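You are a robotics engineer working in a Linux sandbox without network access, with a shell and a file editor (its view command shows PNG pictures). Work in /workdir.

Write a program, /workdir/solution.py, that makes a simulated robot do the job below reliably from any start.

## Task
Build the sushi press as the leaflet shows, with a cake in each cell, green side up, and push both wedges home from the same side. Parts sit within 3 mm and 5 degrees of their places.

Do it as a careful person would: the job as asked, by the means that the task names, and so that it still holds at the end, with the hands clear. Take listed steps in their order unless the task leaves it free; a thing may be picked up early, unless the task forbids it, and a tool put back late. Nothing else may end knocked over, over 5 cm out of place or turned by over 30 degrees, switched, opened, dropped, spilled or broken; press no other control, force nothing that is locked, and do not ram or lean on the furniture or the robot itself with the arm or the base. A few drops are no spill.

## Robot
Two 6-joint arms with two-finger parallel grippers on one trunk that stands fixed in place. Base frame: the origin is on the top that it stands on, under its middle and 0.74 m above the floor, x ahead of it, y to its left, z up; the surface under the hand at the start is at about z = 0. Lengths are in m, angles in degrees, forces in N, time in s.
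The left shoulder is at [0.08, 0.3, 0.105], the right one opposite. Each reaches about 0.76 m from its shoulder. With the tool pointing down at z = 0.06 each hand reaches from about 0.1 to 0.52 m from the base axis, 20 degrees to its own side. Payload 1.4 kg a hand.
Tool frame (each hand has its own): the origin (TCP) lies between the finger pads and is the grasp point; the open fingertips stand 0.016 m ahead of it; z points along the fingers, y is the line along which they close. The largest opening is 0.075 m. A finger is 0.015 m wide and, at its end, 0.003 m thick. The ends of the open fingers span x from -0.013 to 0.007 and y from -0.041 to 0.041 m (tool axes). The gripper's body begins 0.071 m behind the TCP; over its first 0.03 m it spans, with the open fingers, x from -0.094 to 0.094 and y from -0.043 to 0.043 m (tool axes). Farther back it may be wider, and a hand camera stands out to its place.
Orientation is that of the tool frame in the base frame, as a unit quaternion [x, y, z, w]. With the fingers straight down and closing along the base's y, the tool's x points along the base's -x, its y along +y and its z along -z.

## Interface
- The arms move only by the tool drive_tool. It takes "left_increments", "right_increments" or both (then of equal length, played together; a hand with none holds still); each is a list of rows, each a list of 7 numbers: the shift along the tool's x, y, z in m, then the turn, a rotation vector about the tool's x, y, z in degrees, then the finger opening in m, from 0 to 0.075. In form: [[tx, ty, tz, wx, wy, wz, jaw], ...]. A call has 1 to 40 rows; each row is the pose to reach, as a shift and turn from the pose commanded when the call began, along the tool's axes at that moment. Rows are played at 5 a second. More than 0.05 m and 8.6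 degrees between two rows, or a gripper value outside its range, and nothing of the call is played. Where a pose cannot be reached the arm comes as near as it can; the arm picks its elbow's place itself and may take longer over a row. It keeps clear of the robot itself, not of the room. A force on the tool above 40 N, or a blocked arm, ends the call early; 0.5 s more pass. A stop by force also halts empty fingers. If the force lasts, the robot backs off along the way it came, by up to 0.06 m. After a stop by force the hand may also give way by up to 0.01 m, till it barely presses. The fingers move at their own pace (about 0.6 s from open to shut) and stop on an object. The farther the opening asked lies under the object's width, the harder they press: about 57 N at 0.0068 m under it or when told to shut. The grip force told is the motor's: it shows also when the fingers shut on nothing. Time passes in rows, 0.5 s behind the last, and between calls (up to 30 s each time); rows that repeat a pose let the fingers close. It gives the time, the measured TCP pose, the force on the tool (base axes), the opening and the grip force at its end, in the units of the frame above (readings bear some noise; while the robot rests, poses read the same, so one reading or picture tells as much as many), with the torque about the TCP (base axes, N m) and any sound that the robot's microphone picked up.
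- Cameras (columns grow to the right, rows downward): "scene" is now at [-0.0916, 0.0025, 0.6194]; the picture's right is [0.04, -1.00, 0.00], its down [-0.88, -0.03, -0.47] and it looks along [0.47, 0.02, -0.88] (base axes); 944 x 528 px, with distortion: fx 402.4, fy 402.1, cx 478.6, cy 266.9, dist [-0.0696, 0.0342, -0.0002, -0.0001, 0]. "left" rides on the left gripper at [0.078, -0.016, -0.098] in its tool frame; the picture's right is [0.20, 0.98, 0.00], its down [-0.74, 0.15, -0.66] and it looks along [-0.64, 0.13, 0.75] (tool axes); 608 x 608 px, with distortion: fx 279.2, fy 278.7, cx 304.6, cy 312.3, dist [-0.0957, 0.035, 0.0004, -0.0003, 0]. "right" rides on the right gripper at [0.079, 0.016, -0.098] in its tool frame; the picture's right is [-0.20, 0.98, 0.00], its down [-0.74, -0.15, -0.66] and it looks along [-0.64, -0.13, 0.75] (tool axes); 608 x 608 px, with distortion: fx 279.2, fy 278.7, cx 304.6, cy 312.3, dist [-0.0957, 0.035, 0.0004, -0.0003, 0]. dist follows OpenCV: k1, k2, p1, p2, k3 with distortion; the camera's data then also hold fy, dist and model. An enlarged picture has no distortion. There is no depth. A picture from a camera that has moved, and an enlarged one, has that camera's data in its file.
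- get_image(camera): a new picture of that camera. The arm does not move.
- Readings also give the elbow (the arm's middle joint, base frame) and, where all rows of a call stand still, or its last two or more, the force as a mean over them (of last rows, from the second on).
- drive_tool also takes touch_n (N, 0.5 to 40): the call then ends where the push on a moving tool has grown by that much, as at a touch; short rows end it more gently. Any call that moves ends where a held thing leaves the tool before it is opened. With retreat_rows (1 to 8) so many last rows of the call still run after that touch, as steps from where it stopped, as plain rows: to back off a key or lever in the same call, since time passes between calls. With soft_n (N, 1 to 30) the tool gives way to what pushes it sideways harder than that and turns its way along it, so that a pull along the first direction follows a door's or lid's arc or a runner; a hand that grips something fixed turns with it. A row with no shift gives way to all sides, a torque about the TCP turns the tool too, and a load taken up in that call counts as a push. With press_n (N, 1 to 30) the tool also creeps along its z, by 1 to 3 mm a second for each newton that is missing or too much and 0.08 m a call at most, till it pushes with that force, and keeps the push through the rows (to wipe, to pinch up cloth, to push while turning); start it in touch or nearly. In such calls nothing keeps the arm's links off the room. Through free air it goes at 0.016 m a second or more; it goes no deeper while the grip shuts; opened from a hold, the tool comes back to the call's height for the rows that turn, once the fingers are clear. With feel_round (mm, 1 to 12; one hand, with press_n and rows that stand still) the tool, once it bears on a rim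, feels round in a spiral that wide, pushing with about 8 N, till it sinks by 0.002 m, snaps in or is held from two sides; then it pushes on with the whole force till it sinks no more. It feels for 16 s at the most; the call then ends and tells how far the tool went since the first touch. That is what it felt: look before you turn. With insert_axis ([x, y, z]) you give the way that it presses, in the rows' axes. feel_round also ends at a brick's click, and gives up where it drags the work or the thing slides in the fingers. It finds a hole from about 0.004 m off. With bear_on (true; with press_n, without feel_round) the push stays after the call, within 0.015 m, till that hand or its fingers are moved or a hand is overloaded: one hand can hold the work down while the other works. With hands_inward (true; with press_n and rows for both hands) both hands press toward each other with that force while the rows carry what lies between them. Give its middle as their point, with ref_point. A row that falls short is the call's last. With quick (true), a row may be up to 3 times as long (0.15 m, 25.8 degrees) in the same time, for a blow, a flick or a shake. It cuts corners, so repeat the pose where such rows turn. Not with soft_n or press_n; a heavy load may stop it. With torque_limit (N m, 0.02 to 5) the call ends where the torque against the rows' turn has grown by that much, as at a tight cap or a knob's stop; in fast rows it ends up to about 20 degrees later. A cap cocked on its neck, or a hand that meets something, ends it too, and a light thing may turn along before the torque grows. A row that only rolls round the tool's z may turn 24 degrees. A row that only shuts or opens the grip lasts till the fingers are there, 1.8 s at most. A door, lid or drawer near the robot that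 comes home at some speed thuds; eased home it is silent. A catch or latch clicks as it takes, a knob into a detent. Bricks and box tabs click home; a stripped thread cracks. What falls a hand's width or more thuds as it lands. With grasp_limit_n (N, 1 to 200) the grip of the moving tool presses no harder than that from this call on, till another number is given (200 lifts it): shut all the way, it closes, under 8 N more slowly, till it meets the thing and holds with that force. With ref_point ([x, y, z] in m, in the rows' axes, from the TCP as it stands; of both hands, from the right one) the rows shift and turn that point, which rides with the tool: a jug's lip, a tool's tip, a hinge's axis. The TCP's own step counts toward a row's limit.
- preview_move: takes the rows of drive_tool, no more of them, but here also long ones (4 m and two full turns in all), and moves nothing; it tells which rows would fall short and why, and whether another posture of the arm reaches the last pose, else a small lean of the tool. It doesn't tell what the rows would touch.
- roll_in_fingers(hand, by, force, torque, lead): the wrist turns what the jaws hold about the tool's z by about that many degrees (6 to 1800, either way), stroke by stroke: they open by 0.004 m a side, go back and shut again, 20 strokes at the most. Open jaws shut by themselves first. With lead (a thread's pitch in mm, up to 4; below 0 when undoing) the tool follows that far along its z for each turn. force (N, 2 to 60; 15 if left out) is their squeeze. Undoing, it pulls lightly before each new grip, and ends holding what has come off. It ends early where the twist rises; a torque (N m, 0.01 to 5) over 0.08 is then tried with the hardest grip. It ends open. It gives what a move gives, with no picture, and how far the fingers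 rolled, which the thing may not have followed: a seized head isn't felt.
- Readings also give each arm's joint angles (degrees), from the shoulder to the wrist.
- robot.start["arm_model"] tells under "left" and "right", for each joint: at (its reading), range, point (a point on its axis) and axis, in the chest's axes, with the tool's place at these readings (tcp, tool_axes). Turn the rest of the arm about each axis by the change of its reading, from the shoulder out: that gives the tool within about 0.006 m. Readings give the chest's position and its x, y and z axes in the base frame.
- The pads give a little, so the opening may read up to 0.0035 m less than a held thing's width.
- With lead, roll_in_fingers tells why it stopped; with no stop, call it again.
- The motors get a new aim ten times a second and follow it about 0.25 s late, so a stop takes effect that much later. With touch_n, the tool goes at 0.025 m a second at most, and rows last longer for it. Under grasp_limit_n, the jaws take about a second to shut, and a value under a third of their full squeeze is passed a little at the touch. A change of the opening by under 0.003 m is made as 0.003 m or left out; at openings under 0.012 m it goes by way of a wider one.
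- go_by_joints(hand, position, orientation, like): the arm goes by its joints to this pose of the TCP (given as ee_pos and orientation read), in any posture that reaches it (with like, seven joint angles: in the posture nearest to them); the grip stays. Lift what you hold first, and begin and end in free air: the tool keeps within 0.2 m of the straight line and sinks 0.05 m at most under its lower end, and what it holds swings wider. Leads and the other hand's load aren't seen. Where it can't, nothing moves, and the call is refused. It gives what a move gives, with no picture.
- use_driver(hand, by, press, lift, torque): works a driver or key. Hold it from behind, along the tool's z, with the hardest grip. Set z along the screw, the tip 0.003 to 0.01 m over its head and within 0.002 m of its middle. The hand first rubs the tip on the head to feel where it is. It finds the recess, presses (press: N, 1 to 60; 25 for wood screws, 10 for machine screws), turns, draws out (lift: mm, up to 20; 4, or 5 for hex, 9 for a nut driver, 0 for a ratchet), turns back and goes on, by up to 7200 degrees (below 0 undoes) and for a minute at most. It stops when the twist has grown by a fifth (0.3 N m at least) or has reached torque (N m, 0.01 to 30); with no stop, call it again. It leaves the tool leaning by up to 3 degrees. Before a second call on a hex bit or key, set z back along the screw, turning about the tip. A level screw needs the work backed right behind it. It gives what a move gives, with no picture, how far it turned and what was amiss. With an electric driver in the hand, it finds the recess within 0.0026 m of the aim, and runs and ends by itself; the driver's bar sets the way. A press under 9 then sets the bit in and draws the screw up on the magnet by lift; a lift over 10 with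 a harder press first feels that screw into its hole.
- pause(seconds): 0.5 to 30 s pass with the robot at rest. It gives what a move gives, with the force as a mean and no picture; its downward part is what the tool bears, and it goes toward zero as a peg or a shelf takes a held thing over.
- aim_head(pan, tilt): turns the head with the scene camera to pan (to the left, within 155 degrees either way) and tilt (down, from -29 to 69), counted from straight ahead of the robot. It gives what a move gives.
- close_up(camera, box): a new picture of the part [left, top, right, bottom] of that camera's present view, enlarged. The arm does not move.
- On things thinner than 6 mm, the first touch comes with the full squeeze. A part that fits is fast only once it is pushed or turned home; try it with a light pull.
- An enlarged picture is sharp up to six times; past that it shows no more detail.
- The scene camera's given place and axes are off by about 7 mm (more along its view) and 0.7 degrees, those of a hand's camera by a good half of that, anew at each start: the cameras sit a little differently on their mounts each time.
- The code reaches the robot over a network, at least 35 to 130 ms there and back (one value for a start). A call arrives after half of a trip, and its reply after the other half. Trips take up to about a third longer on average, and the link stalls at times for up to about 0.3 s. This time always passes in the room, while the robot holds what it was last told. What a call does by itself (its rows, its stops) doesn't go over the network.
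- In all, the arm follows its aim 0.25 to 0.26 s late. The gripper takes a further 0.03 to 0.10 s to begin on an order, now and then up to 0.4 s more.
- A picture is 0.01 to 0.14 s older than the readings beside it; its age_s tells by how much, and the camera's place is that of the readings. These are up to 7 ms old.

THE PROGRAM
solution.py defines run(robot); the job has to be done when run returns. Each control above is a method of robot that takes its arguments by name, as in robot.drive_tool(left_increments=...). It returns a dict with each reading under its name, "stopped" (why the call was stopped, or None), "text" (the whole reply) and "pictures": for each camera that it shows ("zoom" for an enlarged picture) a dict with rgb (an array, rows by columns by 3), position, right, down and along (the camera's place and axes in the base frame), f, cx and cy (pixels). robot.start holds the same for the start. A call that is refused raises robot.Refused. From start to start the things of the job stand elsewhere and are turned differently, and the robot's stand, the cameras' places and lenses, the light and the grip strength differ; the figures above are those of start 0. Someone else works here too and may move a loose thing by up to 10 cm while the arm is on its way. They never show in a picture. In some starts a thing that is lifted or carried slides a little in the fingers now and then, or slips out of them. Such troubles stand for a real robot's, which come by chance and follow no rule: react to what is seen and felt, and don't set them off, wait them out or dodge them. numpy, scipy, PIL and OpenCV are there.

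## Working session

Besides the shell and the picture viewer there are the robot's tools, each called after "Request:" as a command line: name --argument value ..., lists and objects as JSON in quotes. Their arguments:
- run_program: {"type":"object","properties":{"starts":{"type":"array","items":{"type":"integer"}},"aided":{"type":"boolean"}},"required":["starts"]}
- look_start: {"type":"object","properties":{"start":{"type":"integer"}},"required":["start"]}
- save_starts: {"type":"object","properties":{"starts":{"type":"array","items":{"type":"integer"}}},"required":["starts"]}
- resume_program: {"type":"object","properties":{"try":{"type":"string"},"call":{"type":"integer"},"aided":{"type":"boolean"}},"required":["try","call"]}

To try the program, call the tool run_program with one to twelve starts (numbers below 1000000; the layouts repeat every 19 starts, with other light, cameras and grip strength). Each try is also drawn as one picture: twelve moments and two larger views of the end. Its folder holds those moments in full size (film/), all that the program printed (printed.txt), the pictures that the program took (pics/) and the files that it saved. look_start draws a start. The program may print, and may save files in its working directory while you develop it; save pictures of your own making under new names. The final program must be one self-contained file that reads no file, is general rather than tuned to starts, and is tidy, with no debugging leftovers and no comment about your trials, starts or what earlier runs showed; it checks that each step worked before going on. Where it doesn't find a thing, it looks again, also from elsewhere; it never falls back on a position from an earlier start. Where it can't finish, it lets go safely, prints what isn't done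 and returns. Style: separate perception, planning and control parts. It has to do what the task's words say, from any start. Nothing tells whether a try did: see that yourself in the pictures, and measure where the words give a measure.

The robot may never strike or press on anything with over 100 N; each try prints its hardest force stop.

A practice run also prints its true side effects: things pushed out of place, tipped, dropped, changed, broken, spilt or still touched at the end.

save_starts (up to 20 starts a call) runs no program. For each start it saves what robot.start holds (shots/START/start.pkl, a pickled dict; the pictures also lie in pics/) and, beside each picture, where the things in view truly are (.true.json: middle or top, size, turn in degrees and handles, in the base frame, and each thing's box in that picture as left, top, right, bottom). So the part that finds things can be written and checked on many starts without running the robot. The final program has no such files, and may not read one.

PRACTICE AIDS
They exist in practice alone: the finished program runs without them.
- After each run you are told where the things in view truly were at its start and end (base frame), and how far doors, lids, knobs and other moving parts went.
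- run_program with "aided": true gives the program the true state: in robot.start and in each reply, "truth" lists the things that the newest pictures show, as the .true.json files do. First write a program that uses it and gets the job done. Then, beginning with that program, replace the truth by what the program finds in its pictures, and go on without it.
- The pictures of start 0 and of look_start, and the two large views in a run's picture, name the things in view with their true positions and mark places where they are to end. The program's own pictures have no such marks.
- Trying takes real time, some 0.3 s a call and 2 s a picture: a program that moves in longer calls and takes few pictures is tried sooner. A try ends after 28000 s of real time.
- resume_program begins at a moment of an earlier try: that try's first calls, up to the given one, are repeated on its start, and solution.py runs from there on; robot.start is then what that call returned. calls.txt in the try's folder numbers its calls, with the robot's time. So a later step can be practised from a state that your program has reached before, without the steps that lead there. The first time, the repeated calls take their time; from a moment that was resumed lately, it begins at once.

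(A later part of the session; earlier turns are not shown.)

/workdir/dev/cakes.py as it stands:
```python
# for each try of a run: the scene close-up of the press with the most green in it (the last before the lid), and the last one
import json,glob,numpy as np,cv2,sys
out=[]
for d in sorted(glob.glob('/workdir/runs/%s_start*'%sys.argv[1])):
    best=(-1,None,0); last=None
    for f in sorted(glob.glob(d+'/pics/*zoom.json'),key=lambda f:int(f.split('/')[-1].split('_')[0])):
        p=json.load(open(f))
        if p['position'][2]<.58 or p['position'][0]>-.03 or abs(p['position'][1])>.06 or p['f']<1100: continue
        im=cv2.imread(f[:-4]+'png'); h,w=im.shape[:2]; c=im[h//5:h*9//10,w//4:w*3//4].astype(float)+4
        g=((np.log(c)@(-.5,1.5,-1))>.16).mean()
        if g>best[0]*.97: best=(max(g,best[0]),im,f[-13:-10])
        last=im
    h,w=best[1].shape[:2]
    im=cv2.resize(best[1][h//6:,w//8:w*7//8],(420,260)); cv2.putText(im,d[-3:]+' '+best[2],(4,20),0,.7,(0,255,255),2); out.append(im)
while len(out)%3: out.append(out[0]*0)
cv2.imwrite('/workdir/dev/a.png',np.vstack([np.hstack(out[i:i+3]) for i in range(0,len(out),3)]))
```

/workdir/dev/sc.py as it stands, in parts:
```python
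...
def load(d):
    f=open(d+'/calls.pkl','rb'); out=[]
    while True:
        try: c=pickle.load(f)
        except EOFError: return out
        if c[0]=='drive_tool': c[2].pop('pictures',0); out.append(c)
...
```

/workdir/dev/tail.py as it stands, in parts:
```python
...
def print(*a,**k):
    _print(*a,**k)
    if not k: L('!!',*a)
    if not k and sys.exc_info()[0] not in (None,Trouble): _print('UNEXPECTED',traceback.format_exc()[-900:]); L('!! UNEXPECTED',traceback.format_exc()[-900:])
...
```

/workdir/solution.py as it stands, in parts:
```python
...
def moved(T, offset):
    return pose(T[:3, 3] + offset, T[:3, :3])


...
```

Request:
run_program --starts '[175,176,177,178,179,180,182,183,184,185,186,187]'

```text
start 175: the program ran to its end; ended at 1473 s after 852 calls; force stops 0; side effects: none; picture: runs/074_start175/film.png
truly, at the start (base frame, m): sushi press base middle [0.382, 0.0, 0.07], turned -92.0 degrees; long mould wall middle [0.274, 0.3, 0.03], turned -93.0 degrees; thick end wall middle [0.473, 0.186, 0.027], turned -157.0 degrees; thin divider middle [0.433, 0.321, 0.027], turned -3.0 degrees; long mould wall middle [0.332, 0.297, 0.03], turned -93.0 degrees; thick end wall middle [0.443, 0.49, 0.019], turned -34.0 degrees; thin divider middle [0.43, 0.261, 0.027], turned -3.0 degrees; knotweed sushi cake middle [0.25, -0.004, 0.015], turned -73.0 degrees; knotweed sushi cake middle [0.231, -0.471, 0.015], turned -109.0 degrees; knotweed sushi cake middle [0.495, -0.177, 0.023], turned 125.0 degrees; pressing lid middle [0.343, -0.254, 0.027], turned -90.0 degrees; cross bar middle [0.365, -0.4, 0.015], turned 0.0 degrees; wedge middle [0.165, -0.153, 0.01], turned 61.0 degrees; wedge middle [0.498, -0.262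, 0.018], turned 64.0 degrees; sushi mould board middle [0.374, 0.295, 0.008], turned -93.0 degrees; sushi cake board middle [0.365, -0.292, 0.004], turned -90.0 degrees
truly, at the end (base frame, m): sushi press base middle [0.382, 0.0, 0.07], turned -92.0 degrees; long mould wall middle [0.349, 0.001, 0.044], turned 88.0 degrees; thick end wall middle [0.378, -0.086, 0.047], turned -2.0 degrees; thin divider middle [0.381, -0.028, 0.047], turned -2.0 degrees; long mould wall middle [0.415, -0.002, 0.044], turned -92.0 degrees; thick end wall middle [0.385, 0.086, 0.047], turned -2.0 degrees; thin divider middle [0.383, 0.028, 0.047], turned -2.0 degrees; knotweed sushi cake middle [0.382, 0.001, 0.043], turned 88.0 degrees; pressing lid middle [0.382, -0.001, 0.077], turned -92.0 degrees; cross bar middle [0.382, 0.0, 0.103], turned 88.0 degrees; wedge middle [0.379, 0.122, 0.113], turned 88.0 degrees; wedge middle [0.373, -0.122, 0.12], turned -92.0 degrees; blue tea bowl middle [0.027, -0.72, 0.023], turned -90.0 degrees; blue tea bowl middle [0.123, -0.688, 0.023], turned -90.0 degrees; side-handled teapot middle [0.078, -0.803, 0.031], turned -90.0 degrees; ringed tea tray middle [0.25, -0.795, 0.006], turned -90.0 degrees
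The left end wall stuck short of its place.
The left cake stuck short of its place.
The left wedge does not sit in its place.
Not in place: left wedge.

start 176: the program ran to its end; ended at 1125 s after 665 calls; force stops 0; side effects: none; picture: runs/074_start176/film.png
truly, at the start (base frame, m): sushi press base middle [0.376, -0.03, 0.07], turned -88.0 degrees; long mould wall middle [0.266, 0.27, 0.03], turned -79.0 degrees; thick end wall middle [0.434, 0.419, 0.027], turned 175.0 degrees; thin divider middle [0.415, 0.329, 0.027], turned 11.0 degrees; long mould wall middle [0.323, 0.281, 0.03], turned -79.0 degrees; thick end wall middle [0.471, 0.309, 0.027], turned 5.0 degrees; thin divider middle [0.426, 0.271, 0.027], turned 11.0 degrees; knotweed sushi cake middle [0.235, -0.287, 0.023], turned -28.0 degrees; knotweed sushi cake middle [0.257, -0.161, 0.015], turned -61.0 degrees; knotweed sushi cake middle [0.275, -0.377, 0.023], turned 95.0 degrees; pressing lid middle [0.358, -0.276, 0.027], turned 82.0 degrees; cross bar middle [0.172, -0.461, 0.013], turned -4.0 degrees; wedge middle [0.484, -0.458, 0.018], turned -122.0 degrees; wedge middle [0.464, -0.301, 0.018], turned 82.0 degrees; sushi mould board middle [0.364, 0.289, 0.008], turned -79.0 degrees; sushi cake board middle [0.365, -0.342, 0.004], turned -90.0 degrees
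truly, at the end (base frame, m): sushi press base middle [0.376, -0.03, 0.07], turned -88.0 degrees; long mould wall middle [0.343, -0.03, 0.044], turned -88.0 degrees; thick end wall middle [0.373, 0.057, 0.047], turned -178.0 degrees; thin divider middle [0.377, -0.057, 0.047], turned 2.0 degrees; long mould wall middle [0.409, -0.028, 0.044], turned -88.0 degrees; thick end wall middle [0.379, -0.115, 0.047], turned 2.0 degrees; thin divider middle [0.375, -0.001, 0.047], turned 2.0 degrees; pressing lid middle [0.375, -0.03, 0.077], turned 92.0 degrees; cross bar middle [0.376, -0.03, 0.103], turned 92.0 degrees; wedge middle [0.375, -0.152, 0.12], turned -88.0 degrees; wedge middle [0.368, 0.092, 0.12], turned -88.0 degrees; blue tea bowl middle [0.027, -0.77, 0.023], turned -90.0 degrees; blue tea bowl middle [0.123, -0.738, 0.023], turned -90.0 degrees; side-handled teapot middle [0.078, -0.853, 0.031], turned -90.0 degrees; ringed tea tray middle [0.25, -0.845, 0.006], turned -90.0 degrees; teapot lid middle [0.023, -0.955, 0.014], turned -90.0 degrees
The far long wall does not sit in its place.
The near long wall does not sit in its place.
The left cake: the fingers did not close on the cake as they should.
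The press is built.

start 177: the program ran to its end; ended at 1030 s after 599 calls; force stops 0; side effects: none; picture: runs/074_start177/film.png
truly, at the start (base frame, m): sushi press base middle [0.375, -0.04, 0.07], turned -90.0 degrees; long mould wall middle [0.285, 0.267, 0.03], turned -84.0 degrees; thick end wall middle [0.169, 0.342, 0.019], turned -130.0 degrees; thin divider middle [0.439, 0.313, 0.027], turned 6.0 degrees; long mould wall middle [0.343, 0.273, 0.03], turned -84.0 degrees; thick end wall middle [0.254, 0.054, 0.019], turned -90.0 degrees; thin divider middle [0.445, 0.253, 0.027], turned 6.0 degrees; knotweed sushi cake middle [0.141, -0.132, 0.015], turned -119.0 degrees; knotweed sushi cake middle [0.485, -0.258, 0.023], turned 176.0 degrees; knotweed sushi cake middle [0.263, -0.537, 0.015], turned -102.0 degrees; pressing lid middle [0.353, -0.298, 0.027], turned -91.0 degrees; cross bar middle [0.373, -0.445, 0.015], turned -1.0 degrees; wedge middle [0.265, -0.134, 0.01], turned 46.0 degrees; wedge middle [0.466, -0.123, 0.01], turned -177.0 degrees; sushi mould board middle [0.385, 0.277, 0.008], turned -84.0 degrees; sushi cake board middle [0.375, -0.337, 0.004], turned -91.0 degrees
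truly, at the end (base frame, m): sushi press base middle [0.375, -0.04, 0.07], turned -90.0 degrees; long mould wall middle [0.409, -0.041, 0.044], turned -90.0 degrees; thick end wall middle [0.376, 0.046, 0.047], turned 180.0 degrees; thin divider middle [0.376, -0.013, 0.047], turned 0.0 degrees; long mould wall middle [0.342, -0.041, 0.044], turned 90.0 degrees; thick end wall middle [0.376, -0.127, 0.047], turned 180.0 degrees; thin divider middle [0.376, -0.068, 0.047], turned 0.0 degrees; pressing lid middle [0.376, -0.041, 0.077], turned -90.0 degrees; cross bar middle [0.375, -0.04, 0.103], turned 90.0 degrees; wedge middle [0.371, -0.162, 0.12], turned -90.0 degrees; wedge middle [0.37, 0.082, 0.12], turned -90.0 degrees; blue tea bowl middle [0.027, -0.77, 0.023], turned -90.0 degrees; blue tea bowl middle [0.123, -0.738, 0.023], turned -90.0 degrees; side-handled teapot middle [0.078, -0.853, 0.031], turned -90.0 degrees
The left cake stuck short of its place.
The left cake stuck short of its place.
The press is built.

start 178: the program ran to its end; ended at 1471 s after 787 calls; force stops 0; side effects: none; picture: runs/074_start178/film.png
truly, at the start (base frame, m): sushi press base middle [0.375, -0.04, 0.07], turned -90.0 degrees; long mould wall middle [0.265, 0.262, 0.03], turned -90.0 degrees; thick end wall middle [0.617, 0.364, 0.019], turned -67.0 degrees; thin divider middle [0.423, 0.292, 0.027], turned 0.0 degrees; long mould wall middle [0.323, 0.262, 0.03], turned -90.0 degrees; thick end wall middle [0.384, 0.159, 0.027], turned -120.0 degrees; thin divider middle [0.423, 0.232, 0.027], turned 0.0 degrees; knotweed sushi cake middle [0.261, 0.0, 0.015], turned 151.0 degrees; knotweed sushi cake middle [0.231, -0.414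, 0.023], turned -91.0 degrees; knotweed sushi cake middle [0.248, -0.218, 0.023], turned 135.0 degrees; pressing lid middle [0.36, -0.282, 0.027], turned 89.0 degrees; cross bar middle [0.397, -0.509, 0.012], turned 162.0 degrees; wedge middle [0.437, -0.249, 0.018], turned 61.0 degrees; wedge middle [0.511, -0.233, 0.018], turned -15.0 degrees; sushi mould board middle [0.365, 0.262, 0.008], turned -90.0 degrees; sushi cake board middle [0.365, -0.342, 0.004], turned -90.0 degrees
truly, at the end (base frame, m): sushi press base middle [0.375, -0.04, 0.07], turned -90.0 degrees; long mould wall middle [0.342, -0.04, 0.044], turned 90.0 degrees; thick end wall middle [0.376, 0.046, 0.047], turned 0.0 degrees; thin divider middle [0.375, -0.068, 0.047], turned 0.0 degrees; long mould wall middle [0.408, -0.041, 0.044], turned -90.0 degrees; thick end wall middle [0.375, -0.126, 0.047], turned 0.0 degrees; thin divider middle [0.375, -0.012, 0.047], turned 0.0 degrees; knotweed sushi cake middle [0.377, 0.015, 0.043], turned -90.0 degrees; knotweed sushi cake middle [0.377, -0.042, 0.043], turned 89.0 degrees; pressing lid middle [0.375, -0.039, 0.077], turned 90.0 degrees; cross bar middle [0.375, -0.04, 0.103], turned -90.0 degrees; wedge middle [0.371, -0.162, 0.12], turned -90.0 degrees; wedge middle [0.37, 0.082, 0.12], turned -90.0 degrees; blue tea bowl middle [0.027, -0.77, 0.023], turned -90.0 degrees; blue tea bowl middle [0.123, -0.738, 0.023], turned -90.0 degrees; side-handled teapot middle [0.078, -0.853, 0.031], turned -90.0 degrees
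The left end wall: the fingers did not close on the end wall as they should.
The press is built.

start 179: the program ran to its end; ended at 1081 s after 594 calls; force stops 0; side effects: none; picture: runs/074_start179/film.png
truly, at the start (base frame, m): sushi press base middle [0.376, -0.029, 0.07], turned -90.0 degrees; long mould wall middle [0.288, 0.273, 0.03], turned -86.0 degrees; thick end wall middle [0.489, 0.453, 0.005], turned -161.0 degrees; thin divider middle [0.444, 0.313, 0.027], turned 4.0 degrees; long mould wall middle [0.346, 0.277, 0.03], turned -86.0 degrees; thick end wall middle [0.18, 0.079, 0.019], turned 2.0 degrees; thin divider middle [0.448, 0.253, 0.027], turned 4.0 degrees; knotweed sushi cake middle [0.206, -0.125, 0.015], turned 129.0 degrees; knotweed sushi cake middle [0.219, -0.292, 0.023], turned 180.0 degrees; knotweed sushi cake middle [0.436, -0.223, 0.023], turned 15.0 degrees; pressing lid middle [0.343, -0.304, 0.027], turned -90.0 degrees; cross bar middle [0.418, -0.518, 0.007], turned 6.0 degrees; wedge middle [0.233, -0.186, 0.01], turned 85.0 degrees; wedge middle [0.483, -0.435, 0.018], turned -126.0 degrees; sushi mould board middle [0.388, 0.28, 0.008], turned -86.0 degrees; sushi cake board middle [0.365, -0.342, 0.004], turned -90.0 degrees
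truly, at the end (base frame, m): sushi press base middle [0.376, -0.029, 0.07], turned -90.0 degrees; long mould wall middle [0.343, -0.029, 0.044], turned 90.0 degrees; thick end wall middle [0.376, -0.116, 0.047], turned 0.0 degrees; thin divider middle [0.376, -0.057, 0.047], turned 0.0 degrees; long mould wall middle [0.409, -0.029, 0.044], turned -90.0 degrees; thick end wall middle [0.376, 0.057, 0.047], turned -180.0 degrees; thin divider middle [0.376, -0.001, 0.047], turned 0.0 degrees; pressing lid middle [0.376, -0.028, 0.077], turned -90.0 degrees; cross bar middle [0.376, -0.03, 0.103], turned 90.0 degrees; wedge middle [0.372, 0.093, 0.12], turned -93.0 degrees; wedge middle [0.371, -0.151, 0.12], turned -90.0 degrees; blue tea bowl middle [0.027, -0.77, 0.023], turned -90.0 degrees; blue tea bowl middle [0.123, -0.738, 0.023], turned -90.0 degrees; side-handled teapot middle [0.078, -0.853, 0.031], turned -90.0 degrees; teapot lid middle [0.023, -0.955, 0.014], turned -90.0 degrees; ringed tea tray middle [0.25, -0.845, 0.006], turned -90.0 degrees
The press is built.

start 180: the program ran to its end; ended at 1184 s after 655 calls; force stops 0; side effects: none; picture: runs/074_start180/film.png
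truly, at the start (base frame, m): sushi press base middle [0.378, -0.033, 0.07], turned -97.0 degrees; long mould wall middle [0.266, 0.284, 0.03], turned -93.0 degrees; thick end wall middle [0.406, 0.435, 0.005], turned 175.0 degrees; thin divider middle [0.426, 0.305, 0.027], turned -3.0 degrees; long mould wall middle [0.324, 0.281, 0.03], turned -93.0 degrees; thick end wall middle [0.225, 0.064, 0.019], turned 21.0 degrees; thin divider middle [0.422, 0.245, 0.027], turned -3.0 degrees; knotweed sushi cake middle [0.255, -0.135, 0.015], turned 169.0 degrees; knotweed sushi cake middle [0.27, -0.338, 0.023], turned 78.0 degrees; knotweed sushi cake middle [0.138, -0.141, 0.015], turned 126.0 degrees; pressing lid middle [0.351, -0.295, 0.027], turned -91.0 degrees; cross bar middle [0.304, -0.545, 0.007], turned -173.0 degrees; wedge middle [0.494, -0.29, 0.018], turned 95.0 degrees; wedge middle [0.464, -0.365, 0.018], turned 135.0 degrees; sushi mould board middle [0.366, 0.278, 0.008], turned -93.0 degrees; sushi cake board middle [0.372, -0.333, 0.004], turned -91.0 degrees
truly, at the end (base frame, m): sushi press base middle [0.43, -0.035, 0.07], turned -97.0 degrees; long mould wall middle [0.397, -0.031, 0.044], turned 83.0 degrees; thick end wall middle [0.42, -0.12, 0.047], turned 173.0 degrees; thin divider middle [0.433, -0.007, 0.047], turned -7.0 degrees; long mould wall middle [0.462, -0.038, 0.044], turned -97.0 degrees; thick end wall middle [0.44, 0.05, 0.047], turned -7.0 degrees; thin divider middle [0.427, -0.062, 0.047], turned -7.0 degrees; pressing lid middle [0.429, -0.035, 0.077], turned 83.0 degrees; cross bar middle [0.43, -0.035, 0.103], turned -97.0 degrees; wedge middle [0.44, 0.087, 0.12], turned -97.0 degrees; wedge middle [0.412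, -0.156, 0.12], turned -97.0 degrees; blue tea bowl middle [0.027, -0.77, 0.023], turned -90.0 degrees; blue tea bowl middle [0.123, -0.738, 0.023], turned -90.0 degrees; side-handled teapot middle [0.078, -0.853, 0.031], turned -90.0 degrees; ringed tea tray middle [0.25, -0.845, 0.006], turned -90.0 degrees
The far long wall: the press has been moved.
The press is built.

start 182: the program ran to its end; ended at 1180 s after 689 calls; force stops 0; side effects: none; picture: runs/074_start182/film.png
truly, at the start (base frame, m): sushi press base middle [0.375, 0.06, 0.07], turned -90.0 degrees; long mould wall middle [0.264, 0.355, 0.03], turned -91.0 degrees; thick end wall middle [0.34, 0.561, 0.019], turned -39.0 degrees; thin divider middle [0.423, 0.382, 0.027], turned -1.0 degrees; long mould wall middle [0.322, 0.354, 0.03], turned -91.0 degrees; thick end wall middle [0.48, 0.246, 0.027], turned 60.0 degrees; thin divider middle [0.422, 0.322, 0.027], turned -1.0 degrees; knotweed sushi cake middle [0.248, -0.108, 0.022], turned 16.0 degrees; knotweed sushi cake middle [0.219, 0.131, 0.015], turned 165.0 degrees; knotweed sushi cake middle [0.359, -0.459, 0.015], turned -170.0 degrees; pressing lid middle [0.346, -0.177, 0.027], turned -96.0 degrees; cross bar middle [0.365, -0.35, 0.015], turned 0.0 degrees; wedge middle [0.53, -0.266, 0.015], turned -46.0 degrees; wedge middle [0.429, -0.404, 0.01], turned -92.0 degrees; sushi cake board middle [0.365, -0.242, 0.004], turned -90.0 degrees; sushi mould board middle [0.364, 0.353, 0.008], turned -91.0 degrees
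truly, at the end (base frame, m): sushi press base middle [0.375, 0.06, 0.07], turned -90.0 degrees; long mould wall middle [0.408, 0.06, 0.044], turned -90.0 degrees; thick end wall middle [0.376, 0.146, 0.047], turned 180.0 degrees; thin divider middle [0.375, 0.033, 0.047], turned 0.0 degrees; long mould wall middle [0.342, 0.06, 0.044], turned 90.0 degrees; thick end wall middle [0.375, -0.026, 0.047], turned 0.0 degrees; thin divider middle [0.375, 0.088, 0.047], turned 0.0 degrees; knotweed sushi cake middle [0.375, 0.005, 0.043], turned -90.0 degrees; knotweed sushi cake middle [0.375, 0.062, 0.043], turned -90.0 degrees; pressing lid middle [0.376, 0.061, 0.077], turned -90.0 degrees; cross bar middle [0.375, 0.06, 0.103], turned 90.0 degrees; wedge middle [0.371, 0.182, 0.12], turned -90.0 degrees; wedge middle [0.371, -0.062, 0.12], turned -90.0 degrees; blue tea bowl middle [0.027, -0.67, 0.023], turned -90.0 degrees; blue tea bowl middle [0.123, -0.638, 0.023], turned -90.0 degrees; side-handled teapot middle [0.078, -0.753, 0.031], turned -90.0 degrees
The press is built.

start 183: the program ran to its end; ended at 1038 s after 614 calls; force stops 0; side effects: none; picture: runs/074_start183/film.png
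truly, at the start (base frame, m): sushi press base middle [0.379, -0.094, 0.07], turned -77.0 degrees; long mould wall middle [0.291, 0.202, 0.03], turned -89.0 degrees; thick end wall middle [0.553, 0.247, 0.023], turned -138.0 degrees; thin divider middle [0.449, 0.235, 0.027], turned 1.0 degrees; long mould wall middle [0.349, 0.203, 0.03], turned -89.0 degrees; thick end wall middle [0.246, 0.007, 0.019], turned 118.0 degrees; thin divider middle [0.45, 0.175, 0.027], turned 1.0 degrees; knotweed sushi cake middle [0.209, -0.205, 0.015], turned 1.0 degrees; knotweed sushi cake middle [0.276, -0.379, 0.023], turned -92.0 degrees; knotweed sushi cake middle [0.426, -0.587, 0.015], turned 58.0 degrees; pressing lid middle [0.343, -0.354, 0.027], turned -90.0 degrees; cross bar middle [0.365, -0.5, 0.015], turned 0.0 degrees; wedge middle [0.419, -0.301, 0.018], turned 149.0 degrees; wedge middle [0.497, -0.272, 0.018], turned 172.0 degrees; sushi mould board middle [0.391, 0.204, 0.008], turned -89.0 degrees; sushi cake board middle [0.365, -0.392, 0.004], turned -90.0 degrees
truly, at the end (base frame, m): sushi press base middle [0.379, -0.094, 0.07], turned -77.0 degrees; long mould wall middle [0.412, -0.086, 0.044], turned -77.0 degrees; thick end wall middle [0.359, -0.01, 0.047], turned -167.0 degrees; thin divider middle [0.373, -0.066, 0.047], turned 13.0 degrees; long mould wall middle [0.347, -0.101, 0.044], turned -77.0 degrees; thick end wall middle [0.399, -0.177, 0.047], turned 13.0 degrees; thin divider middle [0.386, -0.121, 0.047], turned -167.0 degrees; pressing lid middle [0.379, -0.093, 0.077], turned 103.0 degrees; cross bar middle [0.379, -0.094, 0.103], turned -77.0 degrees; wedge middle [0.403, -0.213, 0.12], turned -77.0 degrees; wedge middle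 [0.347, 0.024, 0.12], turned -76.0 degrees; blue tea bowl middle [0.027, -0.82, 0.023], turned -90.0 degrees; blue tea bowl middle [0.123, -0.788, 0.023], turned -90.0 degrees; side-handled teapot middle [0.078, -0.903, 0.031], turned -90.0 degrees
The press is built.

start 184: the program ran to its end; ended at 1075 s after 675 calls; force stops 0; side effects: none; picture: runs/074_start184/film.png
truly, at the start (base frame, m): sushi press base middle [0.375, -0.24, 0.07], turned -90.0 degrees; long mould wall middle [0.287, 0.052, 0.03], turned -87.0 degrees; thick end wall middle [0.153, 0.138, 0.019], turned 31.0 degrees; thin divider middle [0.444, 0.09, 0.027], turned 3.0 degrees; long mould wall middle [0.345, 0.055, 0.03], turned -87.0 degrees; thick end wall middle [0.209, -0.172, 0.019], turned -77.0 degrees; thin divider middle [0.447, 0.03, 0.027], turned 3.0 degrees; knotweed sushi cake middle [0.486, -0.319, 0.015], turned -117.0 degrees; knotweed sushi cake middle [0.266, -0.241, 0.015], turned -87.0 degrees; knotweed sushi cake middle [0.229, -0.564, 0.023], turned -83.0 degrees; pressing lid middle [0.346, -0.519, 0.027], turned 101.0 degrees; cross bar middle [0.38, -0.694, 0.013], turned 16.0 degrees; wedge middle [0.484, -0.172, 0.01], turned 33.0 degrees; wedge middle [0.114, -0.641, 0.01], turned 96.0 degrees; sushi press leaflet middle [0.641, -0.227, 0.133], turned -90.0 degrees; sushi mould board middle [0.387, 0.057, 0.008], turned -87.0 degrees
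truly, at the end (base frame, m): sushi press base middle [0.375, -0.24, 0.07], turned -90.0 degrees; long mould wall middle [0.342, -0.241, 0.044], turned -90.0 degrees; thick end wall middle [0.375, -0.154, 0.047], turned 0.0 degrees; thin divider middle [0.376, -0.269, 0.047], turned 0.0 degrees; long mould wall middle [0.408, -0.24, 0.044], turned 90.0 degrees; thick end wall middle [0.376, -0.327, 0.047], turned -180.0 degrees; thin divider middle [0.375, -0.213, 0.047], turned 0.0 degrees; pressing lid middle [0.375, -0.242, 0.077], turned -90.0 degrees; cross bar middle [0.375, -0.24, 0.103], turned 90.0 degrees; wedge middle [0.371, -0.362, 0.12], turned -90.0 degrees; wedge middle [0.371, -0.118, 0.12], turned -91.0 degrees; sushi cake board middle [0.365, -0.542, 0.004], turned -90.0 degrees; blue tea bowl middle [0.123, -0.938, 0.023], turned -90.0 degrees; blue tea bowl middle [0.027, -0.97, 0.023], turned -90.0 degrees
truly, parts that move: door lever turns from 0 (shut) to 40 (open) degrees: -0 at the start, -0 to -0 on the way, -0 at the end
The middle cake: the cake did not come up with the fingers.
The press is built.

start 185: the program ran to its end; ended at 986 s after 557 calls; force stops 0; side effects: none; picture: runs/074_start185/film.png
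truly, at the start (base frame, m): sushi press base middle [0.375, -0.04, 0.07], turned -90.0 degrees; long mould wall middle [0.277, 0.247, 0.03], turned -87.0 degrees; thick end wall middle [0.421, 0.453, 0.019], turned 168.0 degrees; thin divider middle [0.433, 0.287, 0.027], turned 3.0 degrees; long mould wall middle [0.335, 0.251, 0.03], turned -87.0 degrees; thick end wall middle [0.154, 0.025, 0.019], turned 108.0 degrees; thin divider middle [0.436, 0.227, 0.027], turned 3.0 degrees; knotweed sushi cake middle [0.256, -0.085, 0.015], turned -19.0 degrees; knotweed sushi cake middle [0.22, -0.515, 0.019], turned -82.0 degrees; pressing lid middle [0.343, -0.333, 0.027], turned -96.0 degrees; cross bar middle [0.432, -0.534, 0.013], turned 9.0 degrees; wedge middle [0.254, 0.038, 0.01], turned -14.0 degrees; wedge middle [0.24, -0.347, 0.018], turned 13.0 degrees; sushi mould board middle [0.376, 0.254, 0.008], turned -87.0 degrees; sushi cake board middle [0.361, -0.373, 0.004], turned -96.0 degrees; sushi press leaflet middle [0.639, -0.04, 0.133], turned -90.0 degrees
truly, at the end (base frame, m): sushi press base middle [0.375, -0.04, 0.07], turned -90.0 degrees; long mould wall middle [0.342, -0.041, 0.044], turned 90.0 degrees; thick end wall middle [0.375, 0.046, 0.047], turned 180.0 degrees; thin divider middle [0.375, -0.069, 0.047], turned 0.0 degrees; long mould wall middle [0.408, -0.041, 0.044], turned -90.0 degrees; thick end wall middle [0.375, -0.127, 0.047], turned 0.0 degrees; thin divider middle [0.375, -0.013, 0.047], turned 0.0 degrees; pressing lid middle [0.374, -0.04, 0.077], turned -90.0 degrees; cross bar middle [0.375, -0.04, 0.103], turned 90.0 degrees; wedge middle [0.37, 0.082, 0.12], turned -90.0 degrees; wedge middle [0.371, -0.162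, 0.12], turned -90.0 degrees; blue tea bowl middle [0.027, -0.77, 0.023], turned -90.0 degrees; blue tea bowl middle [0.123, -0.738, 0.023], turned -90.0 degrees; side-handled teapot middle [0.078, -0.853, 0.031], turned -90.0 degrees
The press is built.

start 186: the program ran to its end; ended at 1276 s after 706 calls; force stops 0; side effects: none; picture: runs/074_start186/film.png
truly, at the start (base frame, m): sushi press base middle [0.375, -0.04, 0.07], turned -90.0 degrees; long mould wall middle [0.273, 0.249, 0.03], turned -88.0 degrees; thick end wall middle [0.515, 0.387, 0.025], turned 3.0 degrees; thin divider middle [0.429, 0.285, 0.027], turned 2.0 degrees; long mould wall middle [0.331, 0.251, 0.03], turned -88.0 degrees; thick end wall middle [0.244, 0.051, 0.019], turned -149.0 degrees; thin divider middle [0.432, 0.225, 0.027], turned 2.0 degrees; knotweed sushi cake middle [0.231, -0.053, 0.015], turned 12.0 degrees; knotweed sushi cake middle [0.444, -0.399, 0.023], turned 81.0 degrees; knotweed sushi cake middle [0.159, -0.211, 0.019], turned -59.0 degrees; pressing lid middle [0.292, -0.258, 0.027], turned -24.0 degrees; cross bar middle [0.293, -0.537, 0.007], turned 4.0 degrees; wedge middle [0.49, -0.341, 0.016], turned -64.0 degrees; wedge middle [0.296, -0.41, 0.018], turned 75.0 degrees; sushi mould board middle [0.373, 0.253, 0.008], turned -88.0 degrees; sushi cake board middle [0.327, -0.34, 0.004], turned -93.0 degrees
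truly, at the end (base frame, m): sushi press base middle [0.416, -0.057, 0.07], turned -90.0 degrees; long mould wall middle [0.449, -0.058, 0.044], turned -90.0 degrees; thick end wall middle [0.416, 0.028, 0.047], turned -1.0 degrees; thin divider middle [0.416, -0.03, 0.047], turned 0.0 degrees; long mould wall middle [0.383, -0.057, 0.044], turned 90.0 degrees; thick end wall middle [0.416, -0.144, 0.047], turned 180.0 degrees; thin divider middle [0.416, -0.086, 0.047], turned -1.0 degrees; pressing lid middle [0.415, -0.057, 0.077], turned 90.0 degrees; cross bar middle [0.416, -0.057, 0.103], turned -91.0 degrees; wedge middle [0.413, 0.065, 0.12], turned -90.0 degrees; wedge middle [0.41, -0.179, 0.12], turned -93.0 degrees; blue tea bowl middle [0.027, -0.77, 0.023], turned -90.0 degrees; blue tea bowl middle [0.123, -0.738, 0.023], turned -90.0 degrees; side-handled teapot middle [0.078, -0.853, 0.031], turned -90.0 degrees; teapot lid middle [0.023, -0.955, 0.014], turned -90.0 degrees; ringed tea tray middle [0.25, -0.845, 0.006], turned -90.0 degrees
Looking for the parts: the press has been moved.
The near long wall stuck short of its place.
The left end wall stuck short of its place.
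The press is built.

start 187: the program ran to its end; ended at 1145 s after 609 calls; force stops 0; side effects: none; picture: runs/074_start187/film.png
truly, at the start (base frame, m): sushi press base middle [0.327, -0.038, 0.07], turned -89.0 degrees; long mould wall middle [0.229, 0.27, 0.03], turned -88.0 degrees; thick end wall middle [0.344, 0.421, 0.025], turned -76.0 degrees; thin divider middle [0.386, 0.306, 0.027], turned 2.0 degrees; long mould wall middle [0.287, 0.272, 0.03], turned -88.0 degrees; thick end wall middle [0.216, -0.077, 0.019], turned -75.0 degrees; thin divider middle [0.388, 0.246, 0.027], turned 2.0 degrees; knotweed sushi cake middle [0.435, -0.195, 0.02], turned 161.0 degrees; knotweed sushi cake middle [0.105, -0.161, 0.015], turned -133.0 degrees; knotweed sushi cake middle [0.383, -0.27, 0.023], turned 2.0 degrees; pressing lid middle [0.299, -0.33, 0.027], turned -104.0 degrees; cross bar middle [0.315, -0.45, 0.015], turned 0.0 degrees; wedge middle [0.295, -0.53, 0.01], turned -80.0 degrees; wedge middle [0.068, -0.463, 0.01], turned 61.0 degrees; sushi mould board middle [0.329, 0.273, 0.008], turned -88.0 degrees; sushi cake board middle [0.315, -0.342, 0.004], turned -90.0 degrees
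truly, at the end (base frame, m): sushi press base middle [0.327, -0.038, 0.07], turned -89.0 degrees; long mould wall middle [0.359, -0.038, 0.044], turned -89.0 degrees; thick end wall middle [0.324, 0.047, 0.047], turned 1.0 degrees; thin divider middle [0.326, -0.011, 0.047], turned 1.0 degrees; long mould wall middle [0.294, -0.04, 0.044], turned 91.0 degrees; thick end wall middle [0.329, -0.125, 0.047], turned -179.0 degrees; thin divider middle [0.327, -0.067, 0.047], turned 1.0 degrees; pressing lid middle [0.326, -0.04, 0.077], turned -89.0 degrees; cross bar middle [0.327, -0.038, 0.103], turned 91.0 degrees; wedge middle [0.326, -0.16, 0.12], turned -89.0 degrees; wedge middle [0.319, 0.083, 0.12], turned -88.0 degrees; blue tea bowl middle [0.073, -0.738, 0.023], turned -90.0 degrees; side-handled teapot middle [0.028, -0.853, 0.031], turned -90.0 degrees; ringed tea tray middle [0.2, -0.845, 0.006], turned -90.0 degrees; sushi cake board middle [0.315, -0.342, 0.004], turned -90.0 degrees
The right cake: the fingers met something on their way to the cake.
The press is built.
```

```bash
cd /workdir; cmp solution.py final_074.txt && cmp solution.py runs/074_start187/solution.py && echo same; python dev/cakes.py 074 | tail -2; cp dev/a.png dev/cakes74.png; python - <<'EOF'
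import cv2,glob,numpy as np
rows=[]
for s in (180,186):
    fs=sorted(glob.glob('/workdir/runs/074_start%d/film/*.png'%s))[:4]
    ims=[]
    for f in fs:
        im=cv2.resize(cv2.imread(f),(400,224)); cv2.putText(im,'%d %s'%(s,f.split('/')[-1]),(4,16),0,.55,(0,255,255),2); ims.append(im)
    rows.append(np.hstack(ims))
cv2.imwrite('/workdir/dev/moved.png',np.vstack(rows))
EOF
```

```text
same
```

View /workdir/dev/cakes74.png

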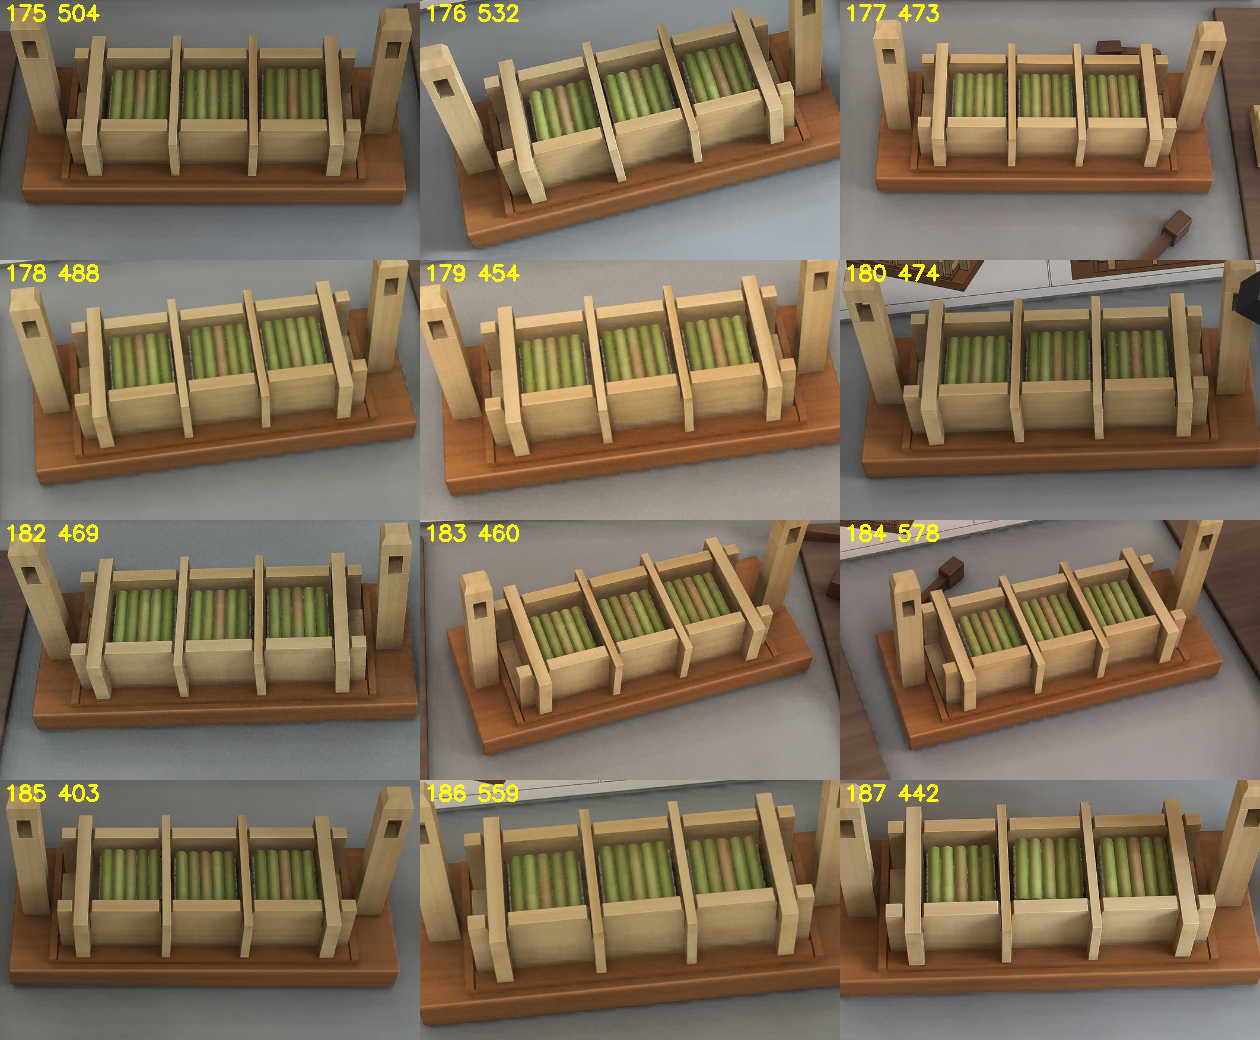

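View /workdir/runs/074_start175/film.png

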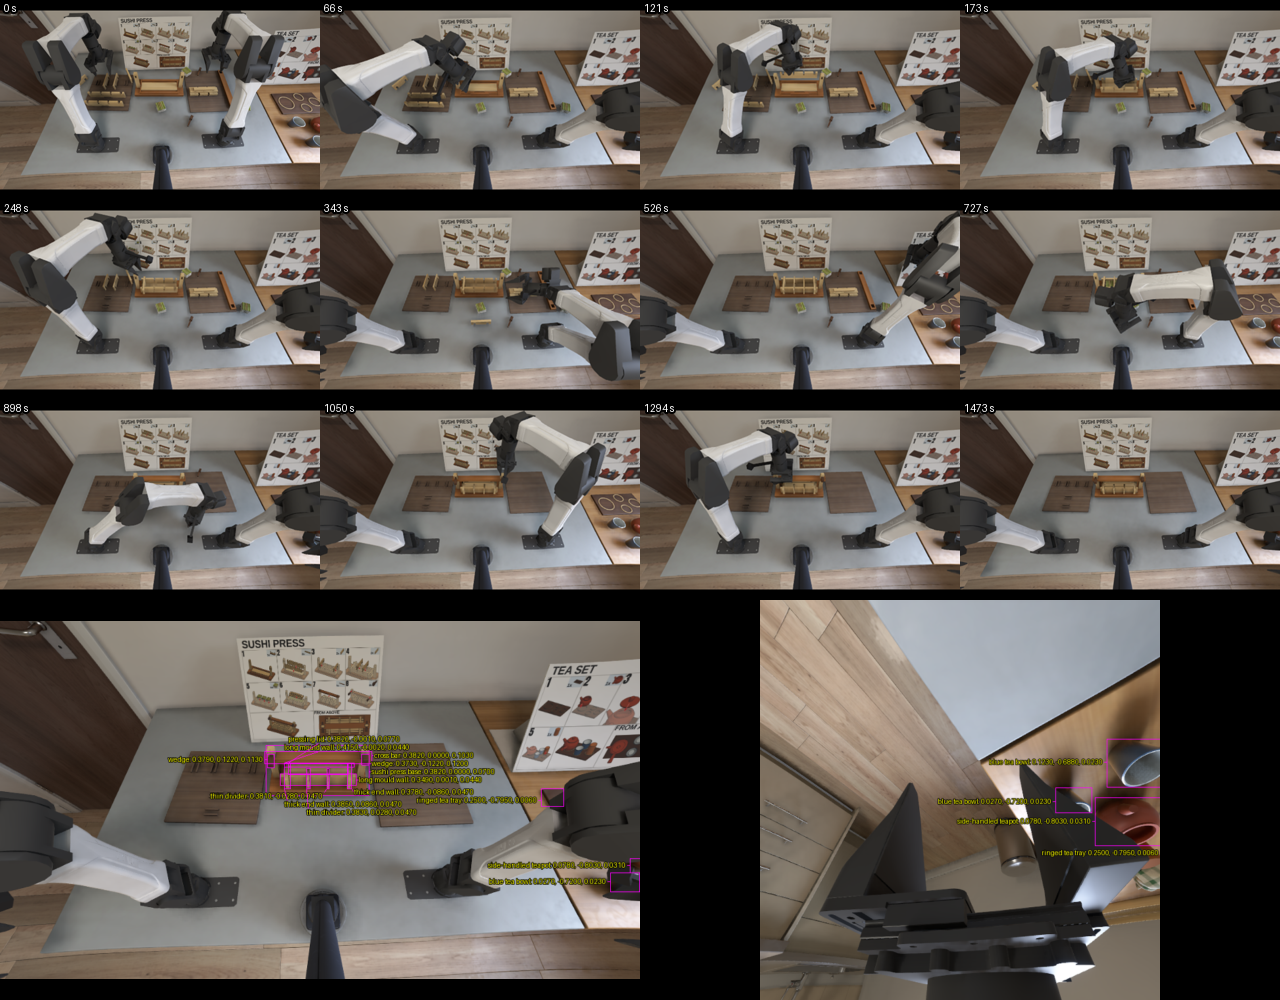

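View /workdir/dev/moved.png

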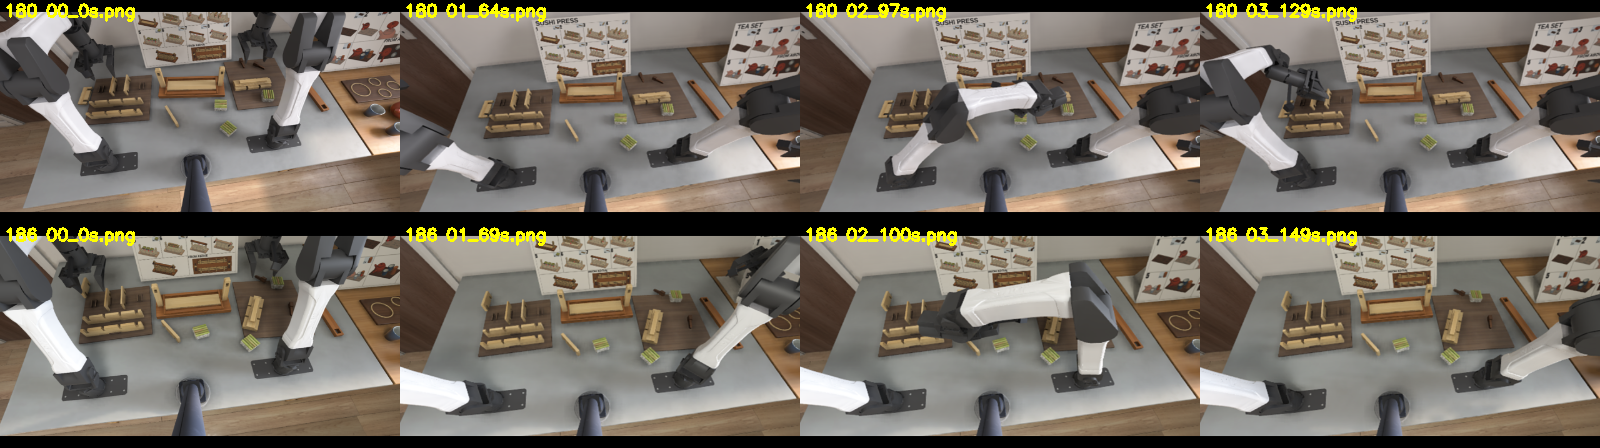

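```bash
cd /workdir && python - <<'EOF'
import cv2,glob,json,numpy as np
d='/workdir/runs/074_start175/pics/'
fs=sorted(glob.glob(d+'*_zoom.png'),key=lambda f:int(f.split('/')[-1].split('_')[0]))
w=np.array([0.379,0.122,0.115]); ims=[]
for f in fs[::-1]:
    p=json.load(open(f[:-3]+'json')); R=np.array([p['right'],p['down'],p['along']]); l=R@(w-p['position'])
    if p['position'][0]>0 and 0.05<l[2]<0.3 and np.abs(l[:2]/l[2]*p['f']).max()<420:
        im=cv2.resize(cv2.imread(f),(320,320)); im=(255*(im/255)**.7).astype(np.uint8); cv2.putText(im,f.split('/')[-1][:-9],(4,16),0,.55,(0,255,255),2); ims.append(im)
ims=ims[::-1]; ims=[ims[int(i)] for i in np.linspace(0,len(ims)-1,12)]
cv2.imwrite('/workdir/dev/a.png',np.vstack([np.hstack(ims[i:i+4]) for i in (0,4,8)]))
# offsets from the true end places of batch 074 (base, then parts)
E={176:((.376,-.03,-88),'L .343 -.03;E .373 .057;D .377 -.057;L .409 -.028;E .379 -.115;D .375 -.001;C .375 -.03;C .376 -.03;W .375 -.152;W .368 .092'),
177:((.375,-.04,-90),'L .409 -.041;E .376 .046;D .376 -.013;L .342 -.041;E .376 -.127;D .376 -.068;C .376 -.041;C .375 -.04;W .371 -.162;W .37 .082'),
178:((.375,-.04,-90),'L .342 -.04;E .376 .046;D .375 -.068;L .408 -.041;E .375 -.126;D .375 -.012;C .375 -.039;C .375 -.04;W .371 -.162;W .37 .082'),
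179:((.376,-.029,-90),'L .343 -.029;E .376 -.116;D .376 -.057;L .409 -.029;E .376 .057;D .376 -.001;C .376 -.028;C .376 -.03;W .372 .093;W .371 -.151'),
180:((.43,-.035,-97),'L .397 -.031;E .42 -.12;D .433 -.007;L .462 -.038;E .44 .05;D .427 -.062;C .429 -.035;C .43 -.035;W .44 .087;W .412 -.156'),
182:((.375,.06,-90),'L .408 .06;E .376 .146;D .375 .033;L .342 .06;E .375 -.026;D .375 .088;C .376 .061;C .375 .06;W .371 .182;W .371 -.062'),
183:((.379,-.094,-77),'L .412 -.086;E .359 -.01;D .373 -.066;L .347 -.101;E .399 -.177;D .386 -.121;C .379 -.093;C .379 -.094;W .403 -.213;W .347 .024'),
184:((.375,-.24,-90),'L .342 -.241;E .375 -.154;D .376 -.269;L .408 -.24;E .376 -.327;D .375 -.213;C .375 -.242;C .375 -.24;W .371 -.362;W .371 -.118'),
185:((.375,-.04,-90),'L .342 -.041;E .375 .046;D .375 -.069;L .408 -.041;E .375 -.127;D .375 -.013;C .374 -.04;C .375 -.04;W .37 .082;W .371 -.162'),
186:((.416,-.057,-90),'L .449 -.058;E .416 .028;D .416 -.03;L .383 -.057;E .416 -.144;D .416 -.086;C .415 -.057;C .416 -.057;W .413 .065;W .41 -.179'),
187:((.327,-.038,-89),'L .359 -.038;E .324 .047;D .326 -.011;L .294 -.04;E .329 -.125;D .327 -.067;C .326 -.04;C .327 -.038;W .326 -.16;W .319 .083')}
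for s,((x,y,a),t) in E.items():
    a=np.radians(a); R=np.array([[np.cos(a),np.sin(a)],[-np.sin(a),np.cos(a)]]); o=[];wd=[]
    for part in t.split(';'):
        k,u,v=part.split(); q=R@(np.array([float(u)-x,float(v)-y]))*1000; sx,sy=np.sign(q)
        goal={'L':(0,33*sy),'E':(86*sx,0),'D':(28*sx,0),'C':(0,0),'W':(122*sx,-6)}[k]
        o.append(np.linalg.norm(q-goal))
        if k=='W': wd.append(round(q[1],1))
    print(s,'worst non-wedge %.1f'%max(o[:8]),'wedge off',np.round(o[8:],1),'depth',[float(v) for v in wd])
EOF
grep -n "print(" solution.py | wc -l; grep -n "open(\|pickle\|import os\|truth" solution.py
```

```text
176 worst non-wedge 1.2 wedge off [0.8 2.3] depth [-5.3, -3.7]
177 worst non-wedge 1.4 wedge off [2. 1.] depth [-4.0, -5.0]
178 worst non-wedge 1.0 wedge off [2. 1.] depth [-4.0, -5.0]
179 worst non-wedge 1.0 wedge off [2. 1.] depth [-4.0, -5.0]
180 worst non-wedge 1.3 wedge off [1.1 2.9] depth [-4.9, -3.1]
182 worst non-wedge 1.4 wedge off [2. 2.] depth [-4.0, -4.0]
183 worst non-wedge 1.0 wedge off [2.7 1.4] depth [-3.4, -4.6]
184 worst non-wedge 2.0 wedge off [2. 2.] depth [-4.0, -4.0]
185 worst non-wedge 1.0 wedge off [1. 2.] depth [-5.0, -4.0]
186 worst non-wedge 1.0 wedge off [3. 0.] depth [-3.0, -6.0]
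187 worst non-wedge 2.2 wedge off [2.9 0.9] depth [-3.1, -5.9]
5
```

View /workdir/dev/a.png

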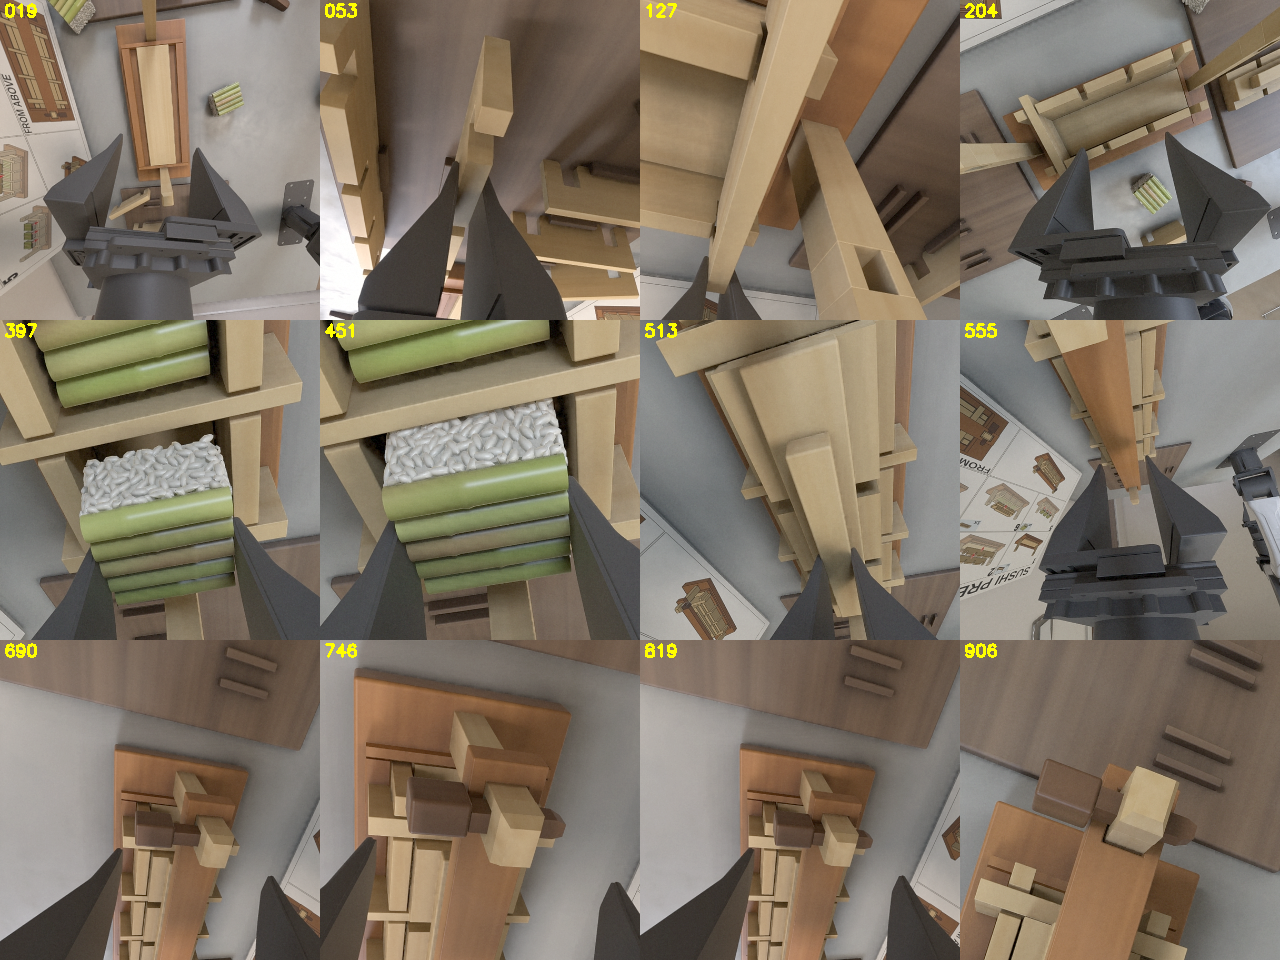

